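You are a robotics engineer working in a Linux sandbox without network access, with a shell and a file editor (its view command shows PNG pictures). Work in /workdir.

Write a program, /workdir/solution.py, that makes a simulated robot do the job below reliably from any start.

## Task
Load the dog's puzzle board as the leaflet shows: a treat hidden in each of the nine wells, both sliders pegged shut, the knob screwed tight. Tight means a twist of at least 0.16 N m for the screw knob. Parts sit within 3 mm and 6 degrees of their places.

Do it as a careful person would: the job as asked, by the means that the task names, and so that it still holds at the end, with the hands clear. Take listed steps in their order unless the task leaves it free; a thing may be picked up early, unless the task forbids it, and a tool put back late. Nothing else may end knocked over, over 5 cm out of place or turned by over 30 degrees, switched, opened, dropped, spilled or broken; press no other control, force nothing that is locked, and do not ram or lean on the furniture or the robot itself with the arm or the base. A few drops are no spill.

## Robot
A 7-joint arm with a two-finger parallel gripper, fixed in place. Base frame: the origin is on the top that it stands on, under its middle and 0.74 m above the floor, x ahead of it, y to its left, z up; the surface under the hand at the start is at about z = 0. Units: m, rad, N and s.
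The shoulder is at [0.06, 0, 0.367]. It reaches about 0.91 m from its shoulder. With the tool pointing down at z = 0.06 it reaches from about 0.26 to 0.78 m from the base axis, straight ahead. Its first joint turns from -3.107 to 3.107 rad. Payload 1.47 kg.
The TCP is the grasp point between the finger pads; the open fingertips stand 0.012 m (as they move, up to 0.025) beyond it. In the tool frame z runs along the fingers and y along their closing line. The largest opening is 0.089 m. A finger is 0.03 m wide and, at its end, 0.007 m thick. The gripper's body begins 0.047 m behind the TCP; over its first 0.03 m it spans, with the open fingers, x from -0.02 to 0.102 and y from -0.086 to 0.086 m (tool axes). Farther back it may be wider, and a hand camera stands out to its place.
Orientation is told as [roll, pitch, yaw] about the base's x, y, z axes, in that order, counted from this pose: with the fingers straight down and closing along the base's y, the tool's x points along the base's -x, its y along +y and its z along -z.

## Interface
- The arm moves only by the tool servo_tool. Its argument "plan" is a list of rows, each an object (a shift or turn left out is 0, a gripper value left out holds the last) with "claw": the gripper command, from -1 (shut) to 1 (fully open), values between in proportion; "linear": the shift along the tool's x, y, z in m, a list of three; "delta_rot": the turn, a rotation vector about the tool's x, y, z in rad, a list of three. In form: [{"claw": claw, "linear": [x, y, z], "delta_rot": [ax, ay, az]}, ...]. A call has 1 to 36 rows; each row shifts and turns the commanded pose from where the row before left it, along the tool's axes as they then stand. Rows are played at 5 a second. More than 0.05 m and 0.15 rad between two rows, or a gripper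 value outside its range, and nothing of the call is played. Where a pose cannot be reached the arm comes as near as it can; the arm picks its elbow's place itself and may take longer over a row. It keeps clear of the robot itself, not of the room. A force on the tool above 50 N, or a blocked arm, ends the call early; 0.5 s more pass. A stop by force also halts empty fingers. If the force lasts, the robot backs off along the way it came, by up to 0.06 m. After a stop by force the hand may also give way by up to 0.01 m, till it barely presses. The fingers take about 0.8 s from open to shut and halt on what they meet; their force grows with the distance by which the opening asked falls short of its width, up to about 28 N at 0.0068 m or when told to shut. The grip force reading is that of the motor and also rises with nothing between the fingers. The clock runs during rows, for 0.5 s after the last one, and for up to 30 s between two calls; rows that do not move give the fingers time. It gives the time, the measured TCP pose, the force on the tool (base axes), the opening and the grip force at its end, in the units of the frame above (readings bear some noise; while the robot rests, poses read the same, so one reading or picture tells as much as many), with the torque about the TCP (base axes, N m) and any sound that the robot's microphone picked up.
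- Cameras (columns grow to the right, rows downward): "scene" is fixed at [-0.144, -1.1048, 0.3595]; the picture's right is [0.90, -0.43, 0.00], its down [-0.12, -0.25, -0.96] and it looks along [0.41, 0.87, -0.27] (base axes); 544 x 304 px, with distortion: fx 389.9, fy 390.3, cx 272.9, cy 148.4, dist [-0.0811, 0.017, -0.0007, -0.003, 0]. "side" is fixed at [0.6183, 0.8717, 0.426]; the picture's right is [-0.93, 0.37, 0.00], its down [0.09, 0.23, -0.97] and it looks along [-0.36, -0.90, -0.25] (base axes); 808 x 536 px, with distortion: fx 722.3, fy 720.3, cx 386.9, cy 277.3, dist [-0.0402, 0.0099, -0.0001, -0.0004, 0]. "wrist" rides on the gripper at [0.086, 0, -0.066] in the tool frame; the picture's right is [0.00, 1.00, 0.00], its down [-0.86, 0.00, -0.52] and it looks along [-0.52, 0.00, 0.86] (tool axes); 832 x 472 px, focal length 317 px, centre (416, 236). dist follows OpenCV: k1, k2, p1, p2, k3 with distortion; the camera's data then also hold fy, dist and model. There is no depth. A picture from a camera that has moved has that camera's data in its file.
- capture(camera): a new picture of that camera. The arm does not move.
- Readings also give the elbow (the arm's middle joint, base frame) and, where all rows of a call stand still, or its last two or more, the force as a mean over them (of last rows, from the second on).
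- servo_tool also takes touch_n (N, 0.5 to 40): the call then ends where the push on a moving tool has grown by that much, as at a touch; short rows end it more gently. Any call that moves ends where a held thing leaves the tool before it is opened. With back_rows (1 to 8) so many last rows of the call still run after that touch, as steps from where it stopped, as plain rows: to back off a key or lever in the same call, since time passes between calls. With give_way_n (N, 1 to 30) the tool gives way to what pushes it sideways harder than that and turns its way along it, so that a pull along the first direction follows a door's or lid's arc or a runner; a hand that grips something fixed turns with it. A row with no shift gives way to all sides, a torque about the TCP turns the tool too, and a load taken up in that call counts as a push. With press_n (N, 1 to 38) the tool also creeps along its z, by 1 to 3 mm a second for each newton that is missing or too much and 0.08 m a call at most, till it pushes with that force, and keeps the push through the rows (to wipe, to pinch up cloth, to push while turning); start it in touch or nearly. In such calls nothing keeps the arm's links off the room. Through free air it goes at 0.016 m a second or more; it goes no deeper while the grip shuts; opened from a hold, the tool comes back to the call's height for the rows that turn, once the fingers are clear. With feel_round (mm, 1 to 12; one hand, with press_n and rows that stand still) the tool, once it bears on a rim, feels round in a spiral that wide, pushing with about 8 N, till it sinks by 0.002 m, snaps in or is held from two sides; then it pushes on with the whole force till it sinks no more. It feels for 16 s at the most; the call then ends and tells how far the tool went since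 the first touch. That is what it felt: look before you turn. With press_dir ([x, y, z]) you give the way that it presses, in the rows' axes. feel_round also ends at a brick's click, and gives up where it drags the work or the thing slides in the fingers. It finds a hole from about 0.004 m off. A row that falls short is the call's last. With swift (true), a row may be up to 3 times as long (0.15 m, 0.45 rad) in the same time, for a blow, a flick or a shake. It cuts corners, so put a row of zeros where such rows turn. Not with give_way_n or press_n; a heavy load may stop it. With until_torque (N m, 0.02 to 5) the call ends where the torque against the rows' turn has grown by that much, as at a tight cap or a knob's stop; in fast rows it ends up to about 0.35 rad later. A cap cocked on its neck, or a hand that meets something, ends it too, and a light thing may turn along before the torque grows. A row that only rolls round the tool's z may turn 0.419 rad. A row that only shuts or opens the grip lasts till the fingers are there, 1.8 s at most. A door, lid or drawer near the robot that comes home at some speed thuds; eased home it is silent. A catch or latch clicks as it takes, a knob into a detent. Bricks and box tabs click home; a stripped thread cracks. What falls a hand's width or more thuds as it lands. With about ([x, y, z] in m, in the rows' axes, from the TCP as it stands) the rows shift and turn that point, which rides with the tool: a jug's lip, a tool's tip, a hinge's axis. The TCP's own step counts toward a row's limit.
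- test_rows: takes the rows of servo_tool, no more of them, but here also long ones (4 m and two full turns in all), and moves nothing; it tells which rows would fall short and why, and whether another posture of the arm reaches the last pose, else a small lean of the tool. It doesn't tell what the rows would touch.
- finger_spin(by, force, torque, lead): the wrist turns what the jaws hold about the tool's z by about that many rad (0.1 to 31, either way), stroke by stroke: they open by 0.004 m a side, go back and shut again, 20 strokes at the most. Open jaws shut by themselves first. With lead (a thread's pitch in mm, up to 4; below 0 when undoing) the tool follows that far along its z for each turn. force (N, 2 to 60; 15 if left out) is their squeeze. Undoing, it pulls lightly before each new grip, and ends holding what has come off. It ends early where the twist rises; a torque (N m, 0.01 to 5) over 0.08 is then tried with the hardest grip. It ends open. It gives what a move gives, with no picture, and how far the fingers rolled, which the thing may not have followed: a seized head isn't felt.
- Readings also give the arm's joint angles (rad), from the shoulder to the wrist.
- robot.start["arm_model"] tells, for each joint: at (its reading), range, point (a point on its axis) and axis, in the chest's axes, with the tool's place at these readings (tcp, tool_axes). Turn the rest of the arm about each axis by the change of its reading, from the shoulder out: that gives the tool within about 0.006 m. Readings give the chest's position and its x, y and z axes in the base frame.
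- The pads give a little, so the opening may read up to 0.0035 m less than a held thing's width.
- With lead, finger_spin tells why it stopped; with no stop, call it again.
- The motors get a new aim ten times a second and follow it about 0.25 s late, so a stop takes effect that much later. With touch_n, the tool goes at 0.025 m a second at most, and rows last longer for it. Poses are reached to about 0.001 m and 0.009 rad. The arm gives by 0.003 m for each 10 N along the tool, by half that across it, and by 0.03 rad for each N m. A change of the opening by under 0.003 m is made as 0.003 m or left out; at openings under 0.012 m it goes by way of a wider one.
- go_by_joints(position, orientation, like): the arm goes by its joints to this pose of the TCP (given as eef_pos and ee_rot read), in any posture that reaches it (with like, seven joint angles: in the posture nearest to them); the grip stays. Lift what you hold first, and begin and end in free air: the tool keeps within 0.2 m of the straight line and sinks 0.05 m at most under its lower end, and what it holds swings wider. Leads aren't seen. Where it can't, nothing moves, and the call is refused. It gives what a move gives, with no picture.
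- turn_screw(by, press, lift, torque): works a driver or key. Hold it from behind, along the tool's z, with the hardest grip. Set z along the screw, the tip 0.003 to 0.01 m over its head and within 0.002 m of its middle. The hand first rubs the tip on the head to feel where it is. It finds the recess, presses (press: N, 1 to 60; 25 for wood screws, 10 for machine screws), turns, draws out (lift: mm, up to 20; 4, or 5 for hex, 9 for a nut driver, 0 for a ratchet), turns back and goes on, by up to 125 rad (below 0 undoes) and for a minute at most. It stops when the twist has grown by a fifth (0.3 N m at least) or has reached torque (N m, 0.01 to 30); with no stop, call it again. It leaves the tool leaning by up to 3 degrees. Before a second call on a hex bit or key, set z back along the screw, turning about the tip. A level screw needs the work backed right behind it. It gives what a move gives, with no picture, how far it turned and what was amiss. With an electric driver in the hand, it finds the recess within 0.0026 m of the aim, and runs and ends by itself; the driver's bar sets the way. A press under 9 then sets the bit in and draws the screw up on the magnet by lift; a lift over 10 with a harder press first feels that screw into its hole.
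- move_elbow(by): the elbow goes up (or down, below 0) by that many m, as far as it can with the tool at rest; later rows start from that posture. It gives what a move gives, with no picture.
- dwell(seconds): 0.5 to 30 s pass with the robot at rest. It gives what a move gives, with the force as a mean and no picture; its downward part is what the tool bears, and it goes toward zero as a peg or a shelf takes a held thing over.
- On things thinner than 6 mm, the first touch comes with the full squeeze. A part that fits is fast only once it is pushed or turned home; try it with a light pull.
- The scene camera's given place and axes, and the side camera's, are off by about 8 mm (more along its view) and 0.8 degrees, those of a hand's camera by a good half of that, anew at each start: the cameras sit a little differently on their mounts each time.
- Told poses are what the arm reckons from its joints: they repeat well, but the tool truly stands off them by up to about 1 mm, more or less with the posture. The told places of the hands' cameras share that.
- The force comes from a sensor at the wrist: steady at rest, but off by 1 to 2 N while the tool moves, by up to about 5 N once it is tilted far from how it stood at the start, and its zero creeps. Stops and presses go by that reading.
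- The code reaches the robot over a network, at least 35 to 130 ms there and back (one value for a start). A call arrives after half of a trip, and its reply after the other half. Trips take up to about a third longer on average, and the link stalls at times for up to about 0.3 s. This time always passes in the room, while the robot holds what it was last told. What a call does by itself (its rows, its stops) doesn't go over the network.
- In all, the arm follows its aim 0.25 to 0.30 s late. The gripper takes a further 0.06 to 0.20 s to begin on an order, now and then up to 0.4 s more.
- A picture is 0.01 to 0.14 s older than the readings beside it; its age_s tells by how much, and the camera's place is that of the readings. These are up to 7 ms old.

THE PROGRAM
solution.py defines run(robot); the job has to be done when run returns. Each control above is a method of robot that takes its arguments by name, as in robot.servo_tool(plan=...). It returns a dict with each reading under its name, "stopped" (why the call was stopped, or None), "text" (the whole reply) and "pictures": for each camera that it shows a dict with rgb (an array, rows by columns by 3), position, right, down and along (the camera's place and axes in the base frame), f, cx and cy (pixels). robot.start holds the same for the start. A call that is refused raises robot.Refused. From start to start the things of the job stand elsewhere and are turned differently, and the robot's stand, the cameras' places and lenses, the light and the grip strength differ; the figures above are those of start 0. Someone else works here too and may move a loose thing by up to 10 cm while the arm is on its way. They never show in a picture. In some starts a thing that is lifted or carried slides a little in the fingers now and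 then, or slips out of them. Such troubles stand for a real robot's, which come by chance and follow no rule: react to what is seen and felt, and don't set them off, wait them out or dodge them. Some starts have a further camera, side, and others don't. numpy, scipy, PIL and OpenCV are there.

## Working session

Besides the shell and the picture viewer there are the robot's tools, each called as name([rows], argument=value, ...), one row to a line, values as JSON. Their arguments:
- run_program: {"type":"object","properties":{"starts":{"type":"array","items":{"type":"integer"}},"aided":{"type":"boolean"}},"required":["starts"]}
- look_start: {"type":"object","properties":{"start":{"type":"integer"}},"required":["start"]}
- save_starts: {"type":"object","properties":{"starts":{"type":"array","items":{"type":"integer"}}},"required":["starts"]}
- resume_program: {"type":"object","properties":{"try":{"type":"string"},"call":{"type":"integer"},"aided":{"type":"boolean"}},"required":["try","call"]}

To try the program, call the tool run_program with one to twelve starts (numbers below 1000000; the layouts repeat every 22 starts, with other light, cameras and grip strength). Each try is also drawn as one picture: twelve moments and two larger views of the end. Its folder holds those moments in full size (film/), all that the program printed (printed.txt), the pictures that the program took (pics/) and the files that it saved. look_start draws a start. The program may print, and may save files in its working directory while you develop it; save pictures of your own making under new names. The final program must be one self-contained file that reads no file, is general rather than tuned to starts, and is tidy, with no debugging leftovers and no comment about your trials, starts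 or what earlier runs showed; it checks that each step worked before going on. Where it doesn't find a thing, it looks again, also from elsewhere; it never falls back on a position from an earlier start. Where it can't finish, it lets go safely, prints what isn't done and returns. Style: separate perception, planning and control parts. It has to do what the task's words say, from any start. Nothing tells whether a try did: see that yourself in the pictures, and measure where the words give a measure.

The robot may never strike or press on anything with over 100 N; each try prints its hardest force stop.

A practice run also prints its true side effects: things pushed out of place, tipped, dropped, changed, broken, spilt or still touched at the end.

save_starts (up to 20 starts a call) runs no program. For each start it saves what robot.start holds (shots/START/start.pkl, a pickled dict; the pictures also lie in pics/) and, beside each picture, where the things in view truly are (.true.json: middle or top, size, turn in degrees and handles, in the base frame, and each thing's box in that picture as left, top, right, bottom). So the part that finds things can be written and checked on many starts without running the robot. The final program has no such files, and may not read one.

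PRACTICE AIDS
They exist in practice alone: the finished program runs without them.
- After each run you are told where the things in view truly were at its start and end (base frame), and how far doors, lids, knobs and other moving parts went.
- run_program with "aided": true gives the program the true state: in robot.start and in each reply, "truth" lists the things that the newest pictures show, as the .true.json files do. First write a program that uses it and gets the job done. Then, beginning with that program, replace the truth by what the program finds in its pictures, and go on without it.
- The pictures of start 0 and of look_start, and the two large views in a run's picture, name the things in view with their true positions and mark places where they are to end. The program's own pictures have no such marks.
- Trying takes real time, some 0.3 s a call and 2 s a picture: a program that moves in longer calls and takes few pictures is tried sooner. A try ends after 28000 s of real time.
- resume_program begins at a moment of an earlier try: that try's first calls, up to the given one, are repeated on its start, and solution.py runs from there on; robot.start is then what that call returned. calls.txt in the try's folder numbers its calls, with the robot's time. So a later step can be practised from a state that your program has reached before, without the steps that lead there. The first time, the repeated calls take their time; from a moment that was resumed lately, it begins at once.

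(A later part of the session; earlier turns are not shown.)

run_program(starts=[110,111,117,118,124,129,130,131,112,114,120,123], aided=true)

```text
start 110: the program ran to its end; ended at 980 s after 629 calls; force stops 0; side effects: none; picture: runs/021_start110/film.png
truly, at the start (base frame, m): puzzle board middle [0.227, -0.236, 0.031], turned -94.0 degrees; liver treat middle [0.189, 0.092, 0.012], turned -107.0 degrees; liver treat middle [0.171, 0.049, 0.012], turned -113.0 degrees; liver treat middle [0.25, 0.116, 0.012], turned -119.0 degrees; liver treat middle [0.232, 0.074, 0.012], turned -102.0 degrees; liver treat middle [0.214, 0.031, 0.012], turned -108.0 degrees; liver treat middle [0.292, 0.098, 0.012], turned -114.0 degrees; liver treat middle [0.274, 0.056, 0.012], turned -120.0 degrees; liver treat middle [0.256, 0.013, 0.012], turned -103.0 degrees; cover cup middle [0.297, -0.473, 0.024], turned 29.0 degrees; cover cup middle [0.399, -0.541, 0.024], turned -9.0 degrees; cover cup middle [0.421, -0.634, 0.024], turned 10.0 degrees; bone block middle [0.413, -0.417, 0.013], turned -87.0 degrees; bone block middle [0.288, -0.566, 0.013], turned -112.0 degrees; slider lid middle [0.144, -0.451, 0.016], turned -69.0 degrees; locking peg middle [0.1, -0.546, 0.025], turned 21.0 degrees
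truly, at the end (base frame, m): puzzle board middle [0.226, -0.236, 0.031], turned -94.0 degrees; liver treat middle [0.287, -0.305, 0.029], turned -137.0 degrees; liver treat middle [0.293, -0.241, 0.029], turned -138.0 degrees; liver treat middle [0.224, -0.199, 0.026], turned 116.0 degrees; liver treat middle [0.22, -0.271, 0.026], turned -154.0 degrees; liver treat middle [0.296, -0.176, 0.029], turned -126.0 degrees; liver treat middle [0.163, -0.186, 0.018], turned 115.0 degrees; liver treat middle [0.154, -0.275, 0.018], turned -154.0 degrees; liver treat middle [0.247, -0.364, 0.016], turned 174.0 degrees; cover cup middle [0.297, -0.176, 0.05], turned 55.0 degrees; cover cup middle [0.292, -0.241, 0.05], turned -4.0 degrees; cover cup middle [0.287, -0.305, 0.05], turned 79.0 degrees; bone block middle [0.162, -0.185, 0.042], turned -94.0 degrees; bone block middle [0.155, -0.275, 0.042], turned -95.0 degrees; slider lid middle [0.267, -0.112, 0.043], turned -4.0 degrees; locking peg middle [0.213, -0.361, 0.036], turned 79.0 degrees
[202 p30] Setback: the fingers met something at the treat.
[629 p74] Done: the board is loaded.
real 1240 cpu 39

start 111: the program ran to its end; ended at 1037 s after 652 calls; force stops 0; side effects: none; picture: runs/021_start111/film.png
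truly, at the start (base frame, m): puzzle board middle [0.31, 0.066, 0.031], turned -89.0 degrees; liver treat middle [0.203, 0.395, 0.012], turned -112.0 degrees; liver treat middle [0.194, 0.35, 0.012], turned -95.0 degrees; liver treat middle [0.184, 0.305, 0.012], turned -101.0 degrees; liver treat middle [0.248, 0.386, 0.012], turned -107.0 degrees; liver treat middle [0.239, 0.341, 0.012], turned -90.0 degrees; liver treat middle [0.23, 0.296, 0.012], turned -96.0 degrees; liver treat middle [0.293, 0.377, 0.012], turned -102.0 degrees; liver treat middle [0.284, 0.332, 0.012], turned -108.0 degrees; liver treat middle [0.275, 0.287, 0.012], turned -91.0 degrees; cover cup middle [0.392, -0.166, 0.024], turned -6.0 degrees; cover cup middle [0.345, -0.259, 0.024], turned -8.0 degrees; cover cup middle [0.452, -0.348, 0.024], turned -23.0 degrees; bone block middle [0.287, -0.17, 0.013], turned -101.0 degrees; bone block middle [0.277, -0.265, 0.013], turned -75.0 degrees; slider lid middle [0.178, -0.141, 0.016], turned -89.0 degrees
truly, at the end (base frame, m): puzzle board middle [0.31, 0.066, 0.031], turned -89.0 degrees; liver treat middle [0.335, 0.196, 0.016], turned -147.0 degrees; liver treat middle [0.242, 0.11, 0.018], turned -149.0 degrees; liver treat middle [0.305, 0.102, 0.026], turned -164.0 degrees; liver treat middle [0.341, -0.06, 0.016], turned 166.0 degrees; liver treat middle [0.376, 0.068, 0.029], turned -163.0 degrees; liver treat middle [0.375, 0.132, 0.029], turned -164.0 degrees; liver treat middle [0.244, 0.02, 0.018], turned -178.0 degrees; liver treat middle [0.307, 0.031, 0.026], turned -179.0 degrees; liver treat middle [0.378, 0.004, 0.029], turned 151.0 degrees; cover cup middle [0.377, 0.004, 0.05], turned 42.0 degrees; cover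 cup middle [0.376, 0.068, 0.05], turned 47.0 degrees; cover cup middle [0.375, 0.132, 0.05], turned 34.0 degrees; bone block middle [0.242, 0.11, 0.042], turned -89.0 degrees; bone block middle [0.243, 0.02, 0.042], turned -89.0 degrees; slider lid middle [0.343, -0.059, 0.043], turned -90.0 degrees
[162 p27] Setback: the treat lies otherwise than it seemed.
[298 p46] Setback: the peg slipped out of the fingers.
[318 p51] Setback: the peg slipped out of the fingers.
[652 p83] Done: the board is loaded.
real 1302 cpu 48

start 117: the program ran to its end; ended at 1836 s after 1271 calls; force stops 0; side effects: pressed on yard fence with the arm or base; picture: runs/021_start117/film.png
truly, at the start (base frame, m): puzzle board middle [0.349, -0.311, 0.031], turned -4.0 degrees; liver treat middle [0.007, -0.45, 0.012], turned -25.0 degrees; liver treat middle [0.051, -0.46, 0.012], turned -8.0 degrees; liver treat middle [0.096, -0.471, 0.012], turned -14.0 degrees; liver treat middle [0.017, -0.405, 0.012], turned -20.0 degrees; liver treat middle [0.062, -0.416, 0.012], turned -3.0 degrees; liver treat middle [0.107, -0.427, 0.012], turned -9.0 degrees; liver treat middle [0.028, -0.36, 0.012], turned -15.0 degrees; liver treat middle [0.073, -0.371, 0.012], turned -21.0 degrees; liver treat middle [0.118, -0.382, 0.012], turned -4.0 degrees; cover cup middle [0.575, -0.1, 0.024], turned 83.0 degrees; cover cup middle [0.644, -0.063, 0.024], turned 104.0 degrees; cover cup middle [0.724, -0.117, 0.024], turned 121.0 degrees; bone block middle [0.605, -0.269, 0.013], turned 0.0 degrees; bone block middle [0.69, -0.282, 0.013], turned -7.0 degrees; slider lid middle [0.577, -0.449, 0.016], turned -6.0 degrees
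truly, at the end (base frame, m): puzzle board middle [0.349, -0.311, 0.031], turned -4.0 degrees; liver treat middle [0.48, -0.291, 0.016], turned 56.0 degrees; liver treat middle [0.224, -0.27, 0.016], turned 84.0 degrees; liver treat middle [0.313, -0.311, 0.026], turned 41.0 degrees; liver treat middle [0.384, -0.317, 0.026], turned 41.0 degrees; liver treat middle [0.389, -0.382, 0.018], turned 45.0 degrees; liver treat middle [0.299, -0.375, 0.018], turned 27.0 degrees; liver treat middle [0.289, -0.239, 0.029], turned 42.0 degrees; liver treat middle [0.416, -0.248, 0.029], turned 56.0 degrees; liver treat middle [0.354, -0.245, 0.029], turned 57.0 degrees; cover cup middle [0.417, -0.249, 0.05], turned 61.0 degrees; cover cup middle [0.29, -0.24, 0.05], turned 58.0 degrees; cover cup middle [0.353, -0.244, 0.05], turned 100.0 degrees; bone block middle [0.299, -0.375, 0.042], turned -4.0 degrees; bone block middle [0.389, -0.382, 0.042], turned -4.0 degrees; slider lid middle [0.226, -0.269, 0.043], turned -94.0 degrees
[53 p12] Setback: the treat lies otherwise than it seemed.
[206 p37] Setback: the slider slipped out of the fingers.
[351 p49] Setback: the peg didn't go in.
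[432 p50] Setback: the peg didn't go in.
[554 p57] Setback: the peg didn't go in.
[659 p58] Setback: the peg didn't go in.
[676 p62] Setback: the peg wasn't seen where it had been.
[742 p73] Setback: the peg wasn't seen where it had been.
[1271 p122] Done: the board is loaded.
real 2394 cpu 73

start 118: the program ran to its end; ended at 1114 s after 743 calls; force stops 0; side effects: none; picture: runs/021_start118/film.png
truly, at the start (base frame, m): puzzle board middle [0.238, -0.169, 0.031], turned -89.0 degrees; liver treat middle [0.169, 0.223, 0.012], turned -107.0 degrees; liver treat middle [0.164, 0.177, 0.012], turned -90.0 degrees; liver treat middle [0.159, 0.131, 0.012], turned -96.0 degrees; liver treat middle [0.215, 0.218, 0.012], turned -102.0 degrees; liver treat middle [0.21, 0.172, 0.012], turned -85.0 degrees; liver treat middle [0.205, 0.126, 0.012], turned -91.0 degrees; liver treat middle [0.26, 0.213, 0.012], turned -97.0 degrees; liver treat middle [0.255, 0.167, 0.012], turned -103.0 degrees; liver treat middle [0.251, 0.122, 0.012], turned -86.0 degrees; cover cup middle [0.431, -0.38, 0.024], turned 2.0 degrees; cover cup middle [0.433, -0.448, 0.024], turned -34.0 degrees; cover cup middle [0.397, -0.55, 0.024], turned 17.0 degrees; bone block middle [0.276, -0.409, 0.013], turned -103.0 degrees; bone block middle [0.27, -0.513, 0.013], turned -98.0 degrees; slider lid middle [0.093, -0.377, 0.016], turned -57.0 degrees
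truly, at the end (base frame, m): puzzle board middle [0.241, -0.167, 0.031], turned -93.0 degrees; liver treat middle [0.303, -0.234, 0.029], turned 132.0 degrees; liver treat middle [0.311, -0.108, 0.029], turned -123.0 degrees; liver treat middle [0.307, -0.17, 0.029], turned -124.0 degrees; liver treat middle [0.238, -0.129, 0.026], turned 132.0 degrees; liver treat middle [0.175, -0.118, 0.018], turned 131.0 degrees; liver treat middle [0.171, -0.208, 0.018], turned -154.0 degrees; liver treat middle [0.279, -0.042, 0.016], turned 162.0 degrees; liver treat middle [0.235, -0.203, 0.026], turned 132.0 degrees; liver treat middle [0.264, -0.294, 0.016], turned -154.0 degrees; cover cup middle [0.303, -0.234, 0.05], turned 6.0 degrees; cover cup middle [0.307, -0.17, 0.05], turned -6.0 degrees; cover cup middle [0.31, -0.106, 0.05], turned 50.0 degrees; bone block middle [0.176, -0.118, 0.042], turned -93.0 degrees; bone block middle [0.17, -0.208, 0.042], turned -93.0 degrees; slider lid middle [0.279, -0.042, 0.043], turned -4.0 degrees
[104 p18] Setback: the treat lies otherwise than it seemed.
[186 p28] Setback: the jaws didn't close on the treat.
[256 p38] Setback: the slider slipped out of the fingers.
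[743 p78] Done: the board is loaded.
real 1434 cpu 44

start 124: the program ran to its end; ended at 900 s after 574 calls; force stops 0; side effects: none; picture: runs/021_start124/film.png
truly, at the start (base frame, m): puzzle board middle [0.381, -0.283, 0.031], turned -2.0 degrees; liver treat middle [0.068, -0.443, 0.012], turned 21.0 degrees; liver treat middle [0.106, -0.418, 0.012], turned 38.0 degrees; liver treat middle [0.145, -0.394, 0.012], turned 32.0 degrees; liver treat middle [0.043, -0.404, 0.012], turned 26.0 degrees; liver treat middle [0.082, -0.379, 0.012], turned 43.0 degrees; liver treat middle [0.121, -0.355, 0.012], turned 37.0 degrees; liver treat middle [0.019, -0.365, 0.012], turned 31.0 degrees; liver treat middle [0.057, -0.34, 0.012], turned 25.0 degrees; liver treat middle [0.096, -0.316, 0.012], turned 42.0 degrees; cover cup middle [0.555, -0.124, 0.024], turned 99.0 degrees; cover cup middle [0.634, -0.195, 0.024], turned 104.0 degrees; cover cup middle [0.735, -0.106, 0.024], turned 83.0 degrees; bone block middle [0.61, -0.263, 0.013], turned 11.0 degrees; bone block middle [0.711, -0.266, 0.013], turned 7.0 degrees; slider lid middle [0.594, -0.355, 0.016], turned 22.0 degrees
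truly, at the end (base frame, m): puzzle board middle [0.381, -0.283, 0.031], turned -2.0 degrees; liver treat middle [0.256, -0.249, 0.016], turned 88.0 degrees; liver treat middle [0.344, -0.286, 0.026], turned 43.0 degrees; liver treat middle [0.508, -0.257, 0.016], turned 86.0 degrees; liver treat middle [0.417, -0.289, 0.026], turned 57.0 degrees; liver treat middle [0.447, -0.22, 0.029], turned 59.0 degrees; liver treat middle [0.424, -0.352, 0.018], turned 44.0 degrees; liver treat middle [0.384, -0.217, 0.029], turned 56.0 degrees; liver treat middle [0.334, -0.35, 0.018], turned 43.0 degrees; liver treat middle [0.319, -0.215, 0.029], turned 45.0 degrees; cover cup middle [0.447, -0.219, 0.05], turned 19.0 degrees; cover cup middle [0.383, -0.217, 0.05], turned 84.0 degrees; cover cup middle [0.32, -0.215, 0.05], turned 58.0 degrees; bone block middle [0.334, -0.349, 0.042], turned -2.0 degrees; bone block middle [0.424, -0.353, 0.042], turned -2.0 degrees; slider lid middle [0.256, -0.247, 0.043], turned -2.0 degrees
[551 p71] Setback: the cup wasn't seen where it had been.
[574 p75] Done: the board is loaded.
real 1187 cpu 39

start 129: the program ran to its end; ended at 963 s after 597 calls; force stops 0; side effects: none; picture: runs/021_start129/film.png
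truly, at the start (base frame, m): puzzle board middle [0.306, -0.159, 0.031], turned -94.0 degrees; liver treat middle [0.199, 0.21, 0.012], turned -103.0 degrees; liver treat middle [0.197, 0.164, 0.012], turned -86.0 degrees; liver treat middle [0.195, 0.118, 0.012], turned -92.0 degrees; liver treat middle [0.245, 0.208, 0.012], turned -98.0 degrees; liver treat middle [0.243, 0.162, 0.012], turned -81.0 degrees; liver treat middle [0.241, 0.116, 0.012], turned -87.0 degrees; liver treat middle [0.291, 0.206, 0.012], turned -93.0 degrees; liver treat middle [0.289, 0.16, 0.012], turned -99.0 degrees; liver treat middle [0.287, 0.114, 0.012], turned -82.0 degrees; cover cup middle [0.465, -0.375, 0.024], turned 4.0 degrees; cover cup middle [0.395, -0.418, 0.024], turned 6.0 degrees; cover cup middle [0.467, -0.502, 0.024], turned -24.0 degrees; bone block middle [0.274, -0.376, 0.013], turned -89.0 degrees; bone block middle [0.282, -0.462, 0.013], turned -87.0 degrees; slider lid middle [0.122, -0.307, 0.016], turned -59.0 degrees
truly, at the end (base frame, m): puzzle board middle [0.306, -0.159, 0.031], turned -94.0 degrees; liver treat middle [0.241, -0.109, 0.018], turned 145.0 degrees; liver treat middle [0.366, -0.227, 0.029], turned -126.0 degrees; liver treat middle [0.372, -0.164, 0.029], turned -123.0 degrees; liver treat middle [0.304, -0.123, 0.026], turned 160.0 degrees; liver treat middle [0.376, -0.1, 0.029], turned -110.0 degrees; liver treat middle [0.234, -0.198, 0.018], turned -139.0 degrees; liver treat middle [0.344, -0.036, 0.016], turned -94.0 degrees; liver treat middle [0.326, -0.287, 0.016], turned 173.0 degrees; liver treat middle [0.299, -0.194, 0.026], turned -125.0 degrees; cover cup middle [0.371, -0.164, 0.05], turned 29.0 degrees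; cover cup middle [0.367, -0.227, 0.05], turned 18.0 degrees; cover cup middle [0.377, -0.1, 0.05], turned 7.0 degrees; bone block middle [0.235, -0.199, 0.042], turned -94.0 degrees; bone block middle [0.241, -0.108, 0.042], turned -94.0 degrees; slider lid middle [0.346, -0.035, 0.043], turned -4.0 degrees
[597 p71] Done: the board is loaded.
real 1227 cpu 40

start 130: the program ran to its end; ended at 1281 s after 885 calls; force stops 0; side effects: none; picture: runs/021_start130/film.png
truly, at the start (base frame, m): puzzle board middle [0.248, 0.07, 0.031], turned -89.0 degrees; liver treat middle [0.197, 0.415, 0.012], turned -115.0 degrees; liver treat middle [0.186, 0.37, 0.012], turned -98.0 degrees; liver treat middle [0.175, 0.325, 0.012], turned -104.0 degrees; liver treat middle [0.242, 0.404, 0.012], turned -110.0 degrees; liver treat middle [0.231, 0.359, 0.012], turned -93.0 degrees; liver treat middle [0.22, 0.314, 0.012], turned -99.0 degrees; liver treat middle [0.287, 0.392, 0.012], turned -105.0 degrees; liver treat middle [0.276, 0.348, 0.012], turned -111.0 degrees; liver treat middle [0.264, 0.303, 0.012], turned -94.0 degrees; cover cup middle [0.345, -0.187, 0.024], turned -22.0 degrees; cover cup middle [0.355, -0.26, 0.024], turned 0.0 degrees; cover cup middle [0.351, -0.362, 0.024], turned -4.0 degrees; bone block middle [0.283, -0.15, 0.013], turned -88.0 degrees; bone block middle [0.263, -0.257, 0.013], turned -90.0 degrees; slider lid middle [0.122, -0.187, 0.016], turned -84.0 degrees
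truly, at the end (base frame, m): puzzle board middle [0.243, 0.069, 0.031], turned -93.0 degrees; liver treat middle [0.242, 0.106, 0.026], turned -154.0 degrees; liver treat middle [0.281, 0.193, 0.016], turned -93.0 degrees; liver treat middle [0.309, 0.066, 0.029], turned -169.0 degrees; liver treat middle [0.313, 0.13, 0.029], turned -154.0 degrees; liver treat middle [0.177, 0.118, 0.018], turned -132.0 degrees; liver treat middle [0.237, 0.034, 0.026], turned -168.0 degrees; liver treat middle [0.303, 0.002, 0.029], turned 159.0 degrees; cover cup middle [0.309, 0.065, 0.05], turned 23.0 degrees; cover cup middle [0.306, 0.001, 0.05], turned 163.0 degrees; cover cup middle [0.312, 0.129, 0.05], turned 77.0 degrees; bone block middle [0.173, 0.028, 0.042], turned -93.0 degrees; bone block middle [0.171, 0.118, 0.05], turned -94.0 degrees; slider lid middle [0.268, -0.058, 0.043], turned -3.0 degrees; locking peg middle [0.233, -0.057, 0.036], turned 28.0 degrees; slider lid middle [0.282, 0.193, 0.043], turned -3.0 degrees
[839 p69] Setback: the cup didn't go in.
[885 p81] Not done: bar.
real 1816 cpu 45

start 131: the program ran to its end; ended at 997 s after 616 calls; force stops 0; side effects: none; picture: runs/021_start131/film.png
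truly, at the start (base frame, m): puzzle board middle [0.326, 0.096, 0.031], turned -34.0 degrees; liver treat middle [-0.013, 0.266, 0.012], turned -36.0 degrees; liver treat middle [0.028, 0.247, 0.012], turned -19.0 degrees; liver treat middle [0.07, 0.227, 0.012], turned -25.0 degrees; liver treat middle [0.007, 0.308, 0.012], turned -31.0 degrees; liver treat middle [0.048, 0.288, 0.012], turned -14.0 degrees; liver treat middle [0.09, 0.269, 0.012], turned -20.0 degrees; liver treat middle [0.026, 0.35, 0.012], turned -26.0 degrees; liver treat middle [0.068, 0.33, 0.012], turned -32.0 degrees; liver treat middle [0.109, 0.31, 0.012], turned -15.0 degrees; cover cup middle [0.547, -0.008, 0.024], turned 53.0 degrees; cover cup middle [0.58, -0.083, 0.024], turned 57.0 degrees; cover cup middle [0.652, -0.006, 0.024], turned 39.0 degrees; bone block middle [0.483, -0.067, 0.013], turned -46.0 degrees; bone block middle [0.557, -0.152, 0.013], turned -48.0 degrees; slider lid middle [0.413, -0.135, 0.016], turned -60.0 degrees
truly, at the end (base frame, m): puzzle board middle [0.326, 0.096, 0.031], turned -34.0 degrees; liver treat middle [0.311, 0.187, 0.029], turned -49.0 degrees; liver treat middle [0.361, 0.15, 0.029], turned -63.0 degrees; liver treat middle [0.415, 0.114, 0.029], turned -79.0 degrees; liver treat middle [0.324, 0.014, 0.018], turned -95.0 degrees; liver treat middle [0.447, 0.05, 0.016], turned -127.0 degrees; liver treat middle [0.25, 0.064, 0.018], turned -65.0 degrees; liver treat middle [0.353, 0.072, 0.026], turned -80.0 degrees; liver treat middle [0.294, 0.113, 0.026], turned -65.0 degrees; liver treat middle [0.238, 0.192, 0.016], turned -49.0 degrees; cover cup middle [0.309, 0.187, 0.05], turned 94.0 degrees; cover cup middle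 [0.362, 0.15, 0.05], turned 86.0 degrees; cover cup middle [0.415, 0.114, 0.05], turned 68.0 degrees; bone block middle [0.325, 0.015, 0.042], turned -34.0 degrees; bone block middle [0.251, 0.065, 0.042], turned -34.0 degrees; slider lid middle [0.448, 0.051, 0.043], turned 56.0 degrees
[616 p72] Done: the board is loaded.
real 1272 cpu 37

start 112: the program ran to its end; ended at 1006 s after 624 calls; force stops 0; side effects: none; picture: runs/021_start112/film.png
truly, at the start (base frame, m): puzzle board middle [0.245, -0.262, 0.031], turned -109.0 degrees; liver treat middle [0.194, 0.093, 0.012], turned -108.0 degrees; liver treat middle [0.188, 0.047, 0.012], turned -91.0 degrees; liver treat middle [0.183, 0.002, 0.012], turned -97.0 degrees; liver treat middle [0.239, 0.088, 0.012], turned -103.0 degrees; liver treat middle [0.234, 0.042, 0.012], turned -86.0 degrees; liver treat middle [0.228, -0.004, 0.012], turned -92.0 degrees; liver treat middle [0.285, 0.082, 0.012], turned -98.0 degrees; liver treat middle [0.279, 0.036, 0.012], turned -104.0 degrees; liver treat middle [0.274, -0.009, 0.012], turned -87.0 degrees; cover cup middle [0.393, -0.49, 0.024], turned 8.0 degrees; cover cup middle [0.413, -0.568, 0.024], turned -7.0 degrees; cover cup middle [0.486, -0.521, 0.024], turned -2.0 degrees; bone block middle [0.268, -0.504, 0.013], turned -101.0 degrees; bone block middle [0.293, -0.605, 0.013], turned -86.0 degrees; slider lid middle [0.19, -0.495, 0.016], turned -98.0 degrees
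truly, at the end (base frame, m): puzzle board middle [0.245, -0.261, 0.031], turned -109.0 degrees; liver treat middle [0.328, -0.222, 0.029], turned -123.0 degrees; liver treat middle [0.194, -0.196, 0.018], turned -139.0 degrees; liver treat middle [0.165, -0.281, 0.018], turned -153.0 degrees; liver treat middle [0.229, -0.295, 0.026], turned -154.0 degrees; liver treat middle [0.306, -0.282, 0.029], turned 132.0 degrees; liver treat middle [0.314, -0.152, 0.016], turned -127.0 degrees; liver treat middle [0.252, -0.225, 0.026], turned -137.0 degrees; liver treat middle [0.232, -0.39, 0.016], turned 158.0 degrees; liver treat middle [0.287, -0.342, 0.029], turned -153.0 degrees; cover cup middle [0.328, -0.222, 0.05], turned 26.0 degrees; cover cup middle [0.308, -0.282, 0.05], turned 9.0 degrees; cover cup middle [0.287, -0.342, 0.05], turned -6.0 degrees; bone block middle [0.194, -0.197, 0.042], turned -108.0 degrees; bone block middle [0.166, -0.282, 0.042], turned -108.0 degrees; slider lid middle [0.234, -0.391, 0.043], turned -18.0 degrees
[57 p12] Setback: the jaws didn't close on the treat.
[61 p13] Setback: something is in the way at the treat.
[156 p26] Setback: the fingers met something at the treat.
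[160 p27] Setback: the treat lies otherwise than it seemed.
[624 p79] Done: the board is loaded.
real 1285 cpu 42

start 114: the program ran to its end; ended at 963 s after 603 calls; force stops 0; side effects: none; picture: runs/021_start114/film.png
truly, at the start (base frame, m): puzzle board middle [0.275, -0.067, 0.031], turned -100.0 degrees; liver treat middle [0.184, 0.294, 0.012], turned -117.0 degrees; liver treat middle [0.171, 0.249, 0.012], turned -100.0 degrees; liver treat middle [0.158, 0.205, 0.012], turned -106.0 degrees; liver treat middle [0.228, 0.281, 0.012], turned -112.0 degrees; liver treat middle [0.215, 0.236, 0.012], turned -95.0 degrees; liver treat middle [0.202, 0.192, 0.012], turned -101.0 degrees; liver treat middle [0.272, 0.268, 0.012], turned -107.0 degrees; liver treat middle [0.259, 0.223, 0.012], turned -113.0 degrees; liver treat middle [0.246, 0.179, 0.012], turned -96.0 degrees; cover cup middle [0.385, -0.297, 0.024], turned -7.0 degrees; cover cup middle [0.347, -0.372, 0.024], turned 4.0 degrees; cover cup middle [0.485, -0.373, 0.024], turned 37.0 degrees; bone block middle [0.27, -0.305, 0.013], turned -66.0 degrees; bone block middle [0.269, -0.407, 0.013], turned -96.0 degrees; slider lid middle [0.069, -0.203, 0.016], turned -123.0 degrees
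truly, at the end (base frame, m): puzzle board middle [0.274, -0.066, 0.031], turned -101.0 degrees; liver treat middle [0.325, 0.052, 0.016], turned -178.0 degrees; liver treat middle [0.277, -0.03, 0.026], turned 169.0 degrees; liver treat middle [0.329, -0.141, 0.029], turned -115.0 degrees; liver treat middle [0.28, -0.194, 0.016], turned 79.0 degrees; liver treat middle [0.199, -0.097, 0.018], turned 138.0 degrees; liver treat middle [0.35, -0.015, 0.029], turned 169.0 degrees; liver treat middle [0.216, -0.01, 0.018], turned 169.0 degrees; liver treat middle [0.263, -0.1, 0.026], turned 154.0 degrees; liver treat middle [0.339, -0.078, 0.029], turned 170.0 degrees; cover cup middle [0.328, -0.141, 0.05], turned 17.0 degrees; cover cup middle [0.34, -0.078, 0.05], turned 38.0 degrees; cover cup middle [0.351, -0.016, 0.05], turned 85.0 degrees; bone block middle [0.199, -0.098, 0.042], turned -100.0 degrees; bone block middle [0.216, -0.01, 0.042], turned -100.0 degrees; slider lid middle [0.283, -0.196, 0.043], turned -11.0 degrees
[603 p70] Done: the board is loaded.
real 1246 cpu 41

start 120: the program ran to its end; ended at 1001 s after 634 calls; force stops 0; side effects: none; picture: runs/021_start120/film.png
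truly, at the start (base frame, m): puzzle board middle [0.293, -0.042, 0.031], turned -83.0 degrees; liver treat middle [0.161, 0.311, 0.012], turned -120.0 degrees; liver treat middle [0.146, 0.267, 0.012], turned -103.0 degrees; liver treat middle [0.131, 0.224, 0.012], turned -109.0 degrees; liver treat middle [0.204, 0.296, 0.012], turned -115.0 degrees; liver treat middle [0.189, 0.252, 0.012], turned -98.0 degrees; liver treat middle [0.174, 0.209, 0.012], turned -104.0 degrees; liver treat middle [0.248, 0.281, 0.012], turned -110.0 degrees; liver treat middle [0.233, 0.237, 0.012], turned -116.0 degrees; liver treat middle [0.218, 0.194, 0.012], turned -99.0 degrees; cover cup middle [0.349, -0.282, 0.024], turned -16.0 degrees; cover cup middle [0.489, -0.295, 0.024], turned -24.0 degrees; cover cup middle [0.472, -0.441, 0.024], turned -6.0 degrees; bone block middle [0.276, -0.309, 0.013], turned -102.0 degrees; bone block middle [0.268, -0.417, 0.013], turned -86.0 degrees; slider lid middle [0.094, -0.177, 0.016], turned -79.0 degrees
truly, at the end (base frame, m): puzzle board middle [0.292, -0.041, 0.031], turned -83.0 degrees; liver treat middle [0.293, -0.077, 0.026], turned 162.0 degrees; liver treat middle [0.338, -0.162, 0.016], turned 101.0 degrees; liver treat middle [0.305, 0.089, 0.016], turned -158.0 degrees; liver treat middle [0.229, -0.094, 0.018], turned 157.0 degrees; liver treat middle [0.366, -0.097, 0.029], turned -114.0 degrees; liver treat middle [0.218, -0.005, 0.018], turned 171.0 degrees; liver treat middle [0.283, -0.006, 0.026], turned 172.0 degrees; liver treat middle [0.348, 0.031, 0.029], turned -172.0 degrees; cover cup middle [0.349, 0.031, 0.05], turned 40.0 degrees; cover cup middle [0.357, -0.033, 0.05], turned 3.0 degrees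; cover cup middle [0.365, -0.096, 0.05], turned 28.0 degrees; bone block middle [0.218, -0.005, 0.042], turned -83.0 degrees; bone block middle [0.231, -0.094, 0.042], turned -83.0 degrees; slider lid middle [0.338, -0.163, 0.043], turned 7.0 degrees; locking peg middle [0.305, -0.167, 0.036], turned 90.0 degrees
[132 p21] Setback: the treat lies otherwise than it seemed.
[634 p72] Done: the board is loaded.
real 1284 cpu 38

start 123: the program ran to its end; ended at 954 s after 606 calls; force stops 0; side effects: none; picture: runs/021_start123/film.png
truly, at the start (base frame, m): puzzle board middle [0.27, -0.076, 0.031], turned -84.0 degrees; liver treat middle [0.208, 0.321, 0.012], turned -132.0 degrees; liver treat middle [0.184, 0.282, 0.012], turned -115.0 degrees; liver treat middle [0.161, 0.243, 0.012], turned -121.0 degrees; liver treat middle [0.248, 0.297, 0.012], turned -127.0 degrees; liver treat middle [0.224, 0.258, 0.012], turned -110.0 degrees; liver treat middle [0.2, 0.219, 0.012], turned -116.0 degrees; liver treat middle [0.287, 0.273, 0.012], turned -122.0 degrees; liver treat middle [0.263, 0.234, 0.012], turned -128.0 degrees; liver treat middle [0.239, 0.195, 0.012], turned -111.0 degrees; cover cup middle [0.353, -0.293, 0.024], turned -14.0 degrees; cover cup middle [0.422, -0.298, 0.024], turned -6.0 degrees; cover cup middle [0.375, -0.467, 0.024], turned 19.0 degrees; bone block middle [0.268, -0.307, 0.013], turned -90.0 degrees; bone block middle [0.277, -0.407, 0.013], turned -104.0 degrees; slider lid middle [0.162, -0.288, 0.016], turned -86.0 degrees
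truly, at the end (base frame, m): puzzle board middle [0.269, -0.076, 0.031], turned -84.0 degrees; liver treat middle [0.327, -0.006, 0.029], turned -173.0 degrees; liver treat middle [0.261, -0.042, 0.026], turned 171.0 degrees; liver treat middle [0.269, -0.112, 0.026], turned 156.0 degrees; liver treat middle [0.205, -0.128, 0.018], turned 139.0 degrees; liver treat middle [0.196, -0.039, 0.018], turned 171.0 degrees; liver treat middle [0.285, 0.052, 0.016], turned -175.0 degrees; liver treat middle [0.312, -0.199, 0.016], turned 141.0 degrees; liver treat middle [0.333, -0.068, 0.029], turned 171.0 degrees; cover cup middle [0.335, -0.069, 0.05], turned 20.0 degrees; cover cup middle [0.341, -0.133, 0.05], turned 30.0 degrees; cover cup middle [0.327, -0.006, 0.05], turned 62.0 degrees; bone block middle [0.206, -0.129, 0.042], turned -84.0 degrees; bone block middle [0.196, -0.039, 0.042], turned -84.0 degrees; slider lid middle [0.314, -0.198, 0.043], turned 6.0 degrees; locking peg middle [0.28, -0.202, 0.036], turned 62.0 degrees
[197 p31] Setback: the treat wasn't seen where it had been.
[606 p73] Done: the board is loaded.
real 1241 cpu 38
```

```bash
cd /workdir && ls runs/021_start117 && cat runs/021_start117/printed.txt | head -40; sed -n '/fill (.slider/,$p' runs/021_start117/log.txt | cut -c1-200 | grep -v '  down' | head -70
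```

```text
calls.txt
film
film.png
log.txt
pics
printed.txt
solution.py
states.pkl
trace.txt
views.pkl
[53 p12] Setback: the treat lies otherwise than it seemed.
[206 p37] Setback: the slider slipped out of the fingers.
[351 p49] Setback: the peg didn't go in.
[432 p50] Setback: the peg didn't go in.
[554 p57] Setback: the peg didn't go in.
[659 p58] Setback: the peg didn't go in.
[676 p62] Setback: the peg wasn't seen where it had been.
[742 p73] Setback: the peg wasn't seen where it had been.
[1271 p122] Done: the board is loaded.
real 2394 cpu 73
[197 p36] fill ('slider', -0.126)
[200 p37]   take [ 0.629 -0.356 -0.   ] off 0.6 1 swivel/lean -0.45 0.0 [-0.452, 1.014, -0.162, 1.215, 0.168, 0.925, 0.37]
[203 p37]   gripped 0.016 27.3 [ 0.428 -0.173 -0.159]
[206 p37] Setback: the slider slipped out of the fingers.
[206 p37] fill ('slider', -0.126)
[209 p38]    seat slider [0.   0.26 0.   0.  ] [0. 0.]
[209 p38]    seat slider [0.   0.64 0.   0.  ] [0. 0.]
[218 p41]    stray slider [ 0.548 -0.379 -0.   ] tilt 0 [0.96 0.95 1.91]
[218 p41] fill ('slider', -0.126)
[221 p42]   take [ 0.577 -0.449 -0.   ] off 1.1 0 swivel/lean 0.61 -0.0 [-0.703, 1.073, -0.019, 1.094, 0.017, 0.976, -0.616]
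[224 p42]   gripped 0.016 27.7 [ 0.021 -0.37  -0.269]
[229 p43]    held slider 0.61 [ 0.354 -0.033  0.872] [ 0.047 -0.    -0.049]
[229 p43]   aim [ 0.348 -0.311 -0.001] -4.08 swivel -0.53 [-0.965, 0.206, -0.129, 2.63, 0.063, 0.304, 0.49]
[234 p43]   slide -0.2 [0.6 0.2 0.2] False
[236 p43] trim ('slider', -0.126)
[237 p44]    seat slider [1.   0.76 1.   0.6 ] [-0.216 -0.236]
[237 p44] fill ('slider', 0.126)
[240 p45]   take [ 0.548 -0.378 -0.   ] off 0.9 1 swivel/lean -0.32 -0.0 [-0.689, 0.827, 0.038, 1.553, -0.04, 0.764, 0.346]
[243 p45]   gripped 0.016 27.3 [ 0.415 -0.199 -0.071]
[247 p46]    held slider 0.6 [ 0.116 -0.108  0.999] [ 0.063 -0.001  0.157]
[247 p46]   aim [ 0.349 -0.31  -0.001] -4.14 swivel -0.95 [-0.585, 0.59, -0.113, 1.958, 0.103, 0.599, 0.878]
[251 p46]   slide -0.2 [ 0.7 -0.1  0.9] False
[253 p46] trim ('slider', 0.126)
[254 p47]    seat slider [ 1.    0.76  1.   -0.11] [-0.36  -0.179]
[254 p47] fill ('peg', -0.126)
[257 p48]   take [ 0.686 -0.419 -0.   ] off 1.4 0 swivel/lean 0.01 0.3 [-0.665, 1.061, 0.115, 1.155, -0.15, 0.632, 0.063]
[260 p48]   gripped 0.0156 28.4 [0.93  0.021 0.621]
[268 p49]    held peg 0.64 [ 0.854 -0.002  0.343] [0.06  0.099 0.088]
[268 p49]   aim [ 0.349 -0.311 -0.   ] -4.15 swivel 2.33 [-1.082, 0.199, -0.096, 2.475, 0.33, 0.73, -2.69]
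[351 p49] Setback: the peg didn't go in.
[351 p49] fill ('peg', -0.126)
[354 p50]    held peg 0.58 [ 0.34   0.015 -0.067] [-0.128  0.054  0.393]
[354 p50]   aim [ 0.349 -0.311 -0.   ] -4.14 swivel 2.33 [-1.082, 0.201, -0.101, 2.473, 0.333, 0.724, -2.693]
[432 p50] Setback: the peg didn't go in.
[432 p50] fill ('peg', -0.126)
[439 p51]    slid? 0.24 1.0
[439 p51]    held peg 1.0 [ 5.427 -0.432 -1.208] [-4.867 -5.678 -1.975]
[441 p51]   set down [ 0.218 -0.505  0.001] 7 lean 0.29900000000000004 -1.762766578641023
[446 p52]    seat peg [ 0.    0.23  0.   -0.  ] [0. 0.]
[446 p52]    seat peg [ 0.    0.54  0.   -0.  ] [0. 0.]
[457 p55]    stray peg [ 0.218 -0.505 -0.   ] tilt 0 [1.   0.83 1.83]
[457 p55] fill ('peg', -0.126)
[460 p56]   take [ 0.218 -0.505 -0.   ] off 0.0 0 swivel/lean 0.09 -0.0 [-1.047, 0.553, -0.227, 1.998, 0.213, 0.614, -0.236]
[463 p56]   gripped 0.016 28.1 [0.812 0.426 0.143]
[469 p57]    held peg 0.89 [0.73  0.112 0.339] [-0.088 -0.027  0.016]
[469 p57]   aim [ 0.348 -0.31  -0.001] -4.13 swivel -0.29 [-0.967, 0.08, -0.11, 2.702, 0.023, 0.361, 0.281]
[554 p57] Setback: the peg didn't go in.
[554 p57] fill ('peg', -0.126)
[557 p58]    held peg 0.56 [-1.499 -0.061 -0.226] [-0.001 -0.013 -0.077]
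[557 p58]   aim [ 0.349 -0.31  -0.001] -4.15 swivel -0.3 [-0.881, 0.075, -0.188, 2.707, 0.035, 0.361, 0.276]
[659 p58] Setback: the peg didn't go in.
[659 p58] fill ('peg', -0.126)
[662 p59]    slid? 0.24 0.23
[662 p59]    held peg 0.23 [ 0.054 -0.545 -0.03 ] [ 0.028 -0.001  0.27 ]
[664 p59]   set down [ 0.22  -0.5   -0.005] 1 lean -0.007000013999566005 -4.675094530156958
[676 p62] Setback: the peg wasn't seen where it had been.
[676 p62] fill ('peg', -0.126)
[679 p63]   take [ 0.749 -0.458 -0.   ] off 1.0 0 swivel/lean -0.01 0.6 [-0.62, 1.237, 0.056, 0.976, -0.122, 0.335, 0.082]
[682 p63]   gripped 0.016 28.5 [-0.666 -0.216  0.192]
[692 p64]    held peg 0.88 [-0.531 -0.16  -0.115] [ 0.034 -0.034 -0.068]
[692 p64]   aim [ 0.349 -0.311 -0.   ] -4.18 swivel 2.35 [-1.381, 0.394, 0.086, 2.22, 0.34, 1.07, -2.787]
[697 p65]    seat peg [ 0.86  1.    1.   -0.75] [ 0.522 -0.282]
[697 p65] fill ('peg', 0.126)
[700 p66]    seat peg [ 0.  0.  0. -0.] [0. 0.]
[712 p69]    stray peg [ 0.217 -0.487  0.008] tilt 90 [0.99 0.91 1.9 ]
[712 p69] fill ('peg', 0.126)
[716 p70]   take [ 0.217 -0.487  0.008] off 0.0 0 swivel/lean 0.0 -0.52 [-1.192, 1.045, -0.11, 1.162, 0.091, 1.459, -0.049]
[719 p70]   gripped 0.0156 27.4 [ 0.056  0.379 -0.443]
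[728 p71]    held peg 1.0 [0.668 0.081 0.311] [0.362 0.075 0.209]
[730 p71]   set down [-0.111 -0.409  0.001] 0 lean 1.049001944489712 0.7082713973462704
```

View /workdir/runs/021_start117/film.png

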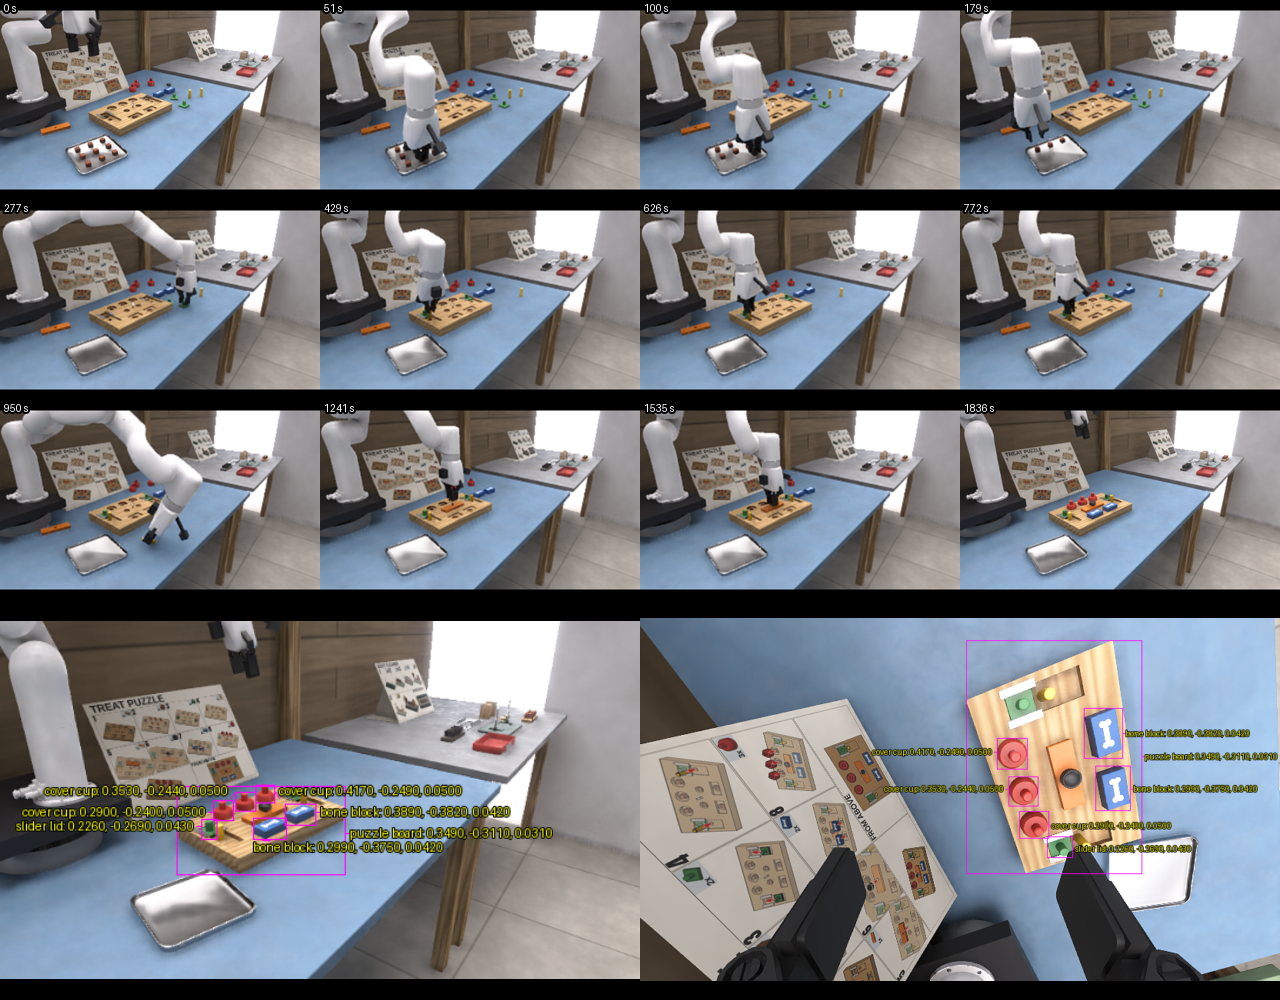

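```bash
cd /workdir && grep -n '' runs/021_start117/log.txt | awk -F'[][ ]' '$2>=268 && $2<=351' | cut -c1-140 | head -50; echo ......; awk -F'[][ ]' '$2>=469 && $2<=500' runs/021_start117/log.txt | cut -c1-140; echo ....; awk -F'[][ ]' '$2>=690 && $2<=800' runs/021_start117/log.txt | cut -c1-190
```

```text
100:[268 p49]    held peg 0.64 [ 0.854 -0.002  0.343] [0.06  0.099 0.088]
101:[268 p49]   aim [ 0.349 -0.311 -0.   ] -4.15 swivel 2.33 [-1.082, 0.199, -0.096, 2.475, 0.33, 0.73, -2.69]
102:[271 p49]   down [0.034 0.405 3.237] True [0.3 0.6 0.1]
103:[272 p49]   down [0.034 0.405 3.237] True [0.3 0.5 0.1]
104:[273 p49]   down [0.034 0.405 3.237] True [0.4 0.4 0.3]
105:[274 p49]   down [0.134 0.405 3.237] True [0.4 0.5 0.4]
106:[275 p49]   down [0.134 0.405 3.237] True [0.3 0.6 0.3]
107:[279 p49]   down [0.214 0.015 2.94 ] True [1.  0.  0.2]
108:[280 p49]   down [0.214 0.015 2.94 ] True [1.  0.2 0.1]
109:[281 p49]   down [ 0.114 -0.485  2.94 ] True [0.6 0.9 0.2]
110:[282 p49]   down [ 0.114 -0.285  3.04 ] True [1.4 0.5 0. ]
111:[283 p49]   down [ 0.214 -0.885  3.14 ] True [ 0.8  0.9 -0.1]
112:[288 p49]   down [-0.046 -0.105 18.434] True [ 0.1  0.2 -0.2]
113:[289 p49]   down [-0.246 -0.905 18.434] True [ 0.   0.4 -0.2]
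114:[292 p49]   down [ 0.231 -0.574 18.038] True [ 0.5 -0.6  0.2]
115:[293 p49]   down [ 0.131 -0.474 18.138] True [ 0.7 -1.2  0.9]
116:[296 p49]   down [ 0.237 -0.215 18.137] True [-0.1  0.7  0.1]
117:[297 p49]   down [-0.063 -0.815 18.137] True [-0.2 -0.3  0.2]
118:[301 p49]   down [ 0.051 -0.684 17.835] True [ 0.7 -0.1  0.7]
119:[302 p49]   down [-0.449 -1.584 17.435] True [ 0.3 -1.8  0.8]
120:[306 p49]   down [-0.284  0.395 17.94 ] True [-0.1 -0.8  0.1]
121:[307 p49]   down [-0.084 -0.205 18.04 ] True [ 0.4 -0.7  0. ]
122:[312 p49]   down [ 0.193 -0.774 17.843] True [0.4 0.3 0.2]
123:[313 p49]   down [-0.007 -0.974 17.843] True [0.6 0.  0.4]
124:[317 p49]   down [-0.388 -0.316 17.94 ] True [0.5 0.2 0.1]
125:[318 p49]   down [-0.088 -1.016 17.64 ] True [-0.1 -0.1  0.3]
126:[323 p49]   down [-0.286 -0.335 17.435] True [ 0.1  0.1 -0.1]
127:[324 p49]   down [-0.386 -1.435 17.135] True [ 0.  -1.3  0.1]
128:[327 p49]   down [ 0.455 -0.216 16.732] True [0.4 0.1 0.3]
129:[328 p49]   down [-0.045 -1.116 16.632] True [ 0.5 -1.5  0.9]
130:[333 p49]   down [ 0.675 -0.715 16.631] True [ 0.3  0.3 -0.3]
131:[334 p49]   down [-0.025 -0.815 16.431] True [-0.1 -1.3 -0.1]
132:[338 p49]   down [ 0.056  0.327 17.035] True [ 0.5 -0.2  0.1]
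133:[339 p49]   down [ 0.056 -0.173 16.935] True [ 0.  -1.4  0.1]
134:[344 p49]   down [-0.346  0.146 17.04 ] True [ 0.3 -0.2  0.2]
135:[345 p49]   down [-0.446 -0.254 16.64 ] True [ 0.1 -1.3  0.1]
136:[348 p49]   down [-0.188 -1.173 16.643] True [ 0.4  0.  -0.3]
137:[349 p49]   down [-0.188 -1.373 16.543] True [ 0.5 -0.8 -0.3]
138:[351 p49] Setback: the peg didn't go in.
139:[351 p49] fill ('peg', -0.126)
......
[469 p57]    held peg 0.89 [0.73  0.112 0.339] [-0.088 -0.027  0.016]
[469 p57]   aim [ 0.348 -0.31  -0.001] -4.13 swivel -0.29 [-0.967, 0.08, -0.11, 2.702, 0.023, 0.361, 0.281]
[473 p57]   down [-0.435 -0.32  15.407] True [1.  0.8 0.8]
[474 p57]   down [-0.535 -0.42  15.307] True [1.3 0.8 1.4]
[479 p57]   down [ 0.545  0.087 15.305] True [1.4 1.  0.8]
[480 p57]   down [ 0.645 -0.413 15.105] True [1.7 0.7 1.2]
[485 p57]   down [ 0.385 -0.528 15.508] True [0.9 0.8 1. ]
[486 p57]   down [ 0.585 -0.528 15.408] True [0.1 1.  1.7]
[490 p57]   down [ 0.226 -0.281 14.807] True [0.9 1.  1.5]
[491 p57]   down [ 0.626 -1.781 14.207] True [ 0.4 -1.2  0.6]
[496 p57]   down [ 0.204  1.04  15.006] True [ 1.5 -1.1  0.4]
[497 p57]   down [ 0.004  1.04  14.906] True [ 1.3 -0.7  1.1]
....
[692 p64]    held peg 0.88 [-0.531 -0.16  -0.115] [ 0.034 -0.034 -0.068]
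[692 p64]   aim [ 0.349 -0.311 -0.   ] -4.18 swivel 2.35 [-1.381, 0.394, 0.086, 2.22, 0.34, 1.07, -2.787]
[694 p64]   down [0.477 0.027 0.45 ] False [0.7 0.5 2.6]
[697 p65]    seat peg [ 0.86  1.    1.   -0.75] [ 0.522 -0.282]
[697 p65] fill ('peg', 0.126)
[700 p66]    seat peg [ 0.  0.  0. -0.] [0. 0.]
[712 p69]    stray peg [ 0.217 -0.487  0.008] tilt 90 [0.99 0.91 1.9 ]
[712 p69] fill ('peg', 0.126)
[716 p70]   take [ 0.217 -0.487  0.008] off 0.0 0 swivel/lean 0.0 -0.52 [-1.192, 1.045, -0.11, 1.162, 0.091, 1.459, -0.049]
[719 p70]   gripped 0.0156 27.4 [ 0.056  0.379 -0.443]
[728 p71]    held peg 1.0 [0.668 0.081 0.311] [0.362 0.075 0.209]
[730 p71]   set down [-0.111 -0.409  0.001] 0 lean 1.049001944489712 0.7082713973462704
[732 p71] fill ('peg', 0.126)
[742 p73] Setback: the peg wasn't seen where it had been.
[742 p73] fill ('peg', 0.126)
[747 p74]   take [-0.11 -0.41 -0.  ] off 1.1 0 swivel/lean 0.06 -0.0 [-1.658, 0.351, -0.288, 2.344, 0.201, 0.468, -0.204]
[750 p74]   gripped 0.0156 27.9 [ 0.165  0.015 -0.068]
[756 p75]    held peg 0.75 [ 1.912 -0.097  0.101] [-0.044 -0.041  0.045]
[756 p75]   aim [ 0.349 -0.31  -0.001] -4.16 swivel -0.72 [-0.552, 0.513, -0.117, 2.021, 0.106, 0.611, 0.648]
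[760 p75]   down [-0.346 -1.006 18.879] True [0.8 1.  1.1]
[761 p75]   down [-0.346 -0.906 18.779] True [1.1 1.3 1.6]
[766 p75]   down [-0.757  0.212 18.781] True [1.1 0.9 0.8]
[767 p75]   down [-0.457 -0.988 18.481] True [ 0.2 -0.4  0.6]
[772 p75]   down [-0.436 -0.824 18.577] True [1.  1.2 0.7]
[773 p75]   down [ 0.164 -1.724 18.577] True [1.5 0.8 1.2]
[776 p75]   down [ 0.464 -0.086 18.479] True [0.5 0.3 1. ]
[777 p75]   down [ 0.464 -0.586 18.379] True [0.7 0.2 0.7]
[781 p75]   down [ 0.544 -1.127 18.179] True [0.6 1.  1.3]
[782 p75]   down [ 0.844 -1.227 17.979] True [1.4 0.8 0.9]
[786 p75]   down [ 0.174 -0.303 18.177] True [ 0.7 -0.1  0.8]
[787 p75]   down [ 0.174 -0.703 18.177] True [0.6 0.1 0.8]
[792 p75]   down [-0.067 -0.509 17.88 ] True [0.6 1.1 1.3]
[793 p75]   down [ 0.233 -0.809 17.68 ] True [0.9 1.7 1.6]
[796 p75]   down [-0.967 -0.571 17.882] True [0.8 0.2 0.6]
[797 p75]   down [-0.667 -1.071 17.782] True [ 1.3 -0.6  0.3]
[800 p75]   down [ 0.093  0.08  17.98 ] True [0.7 0.6 0.7]
```

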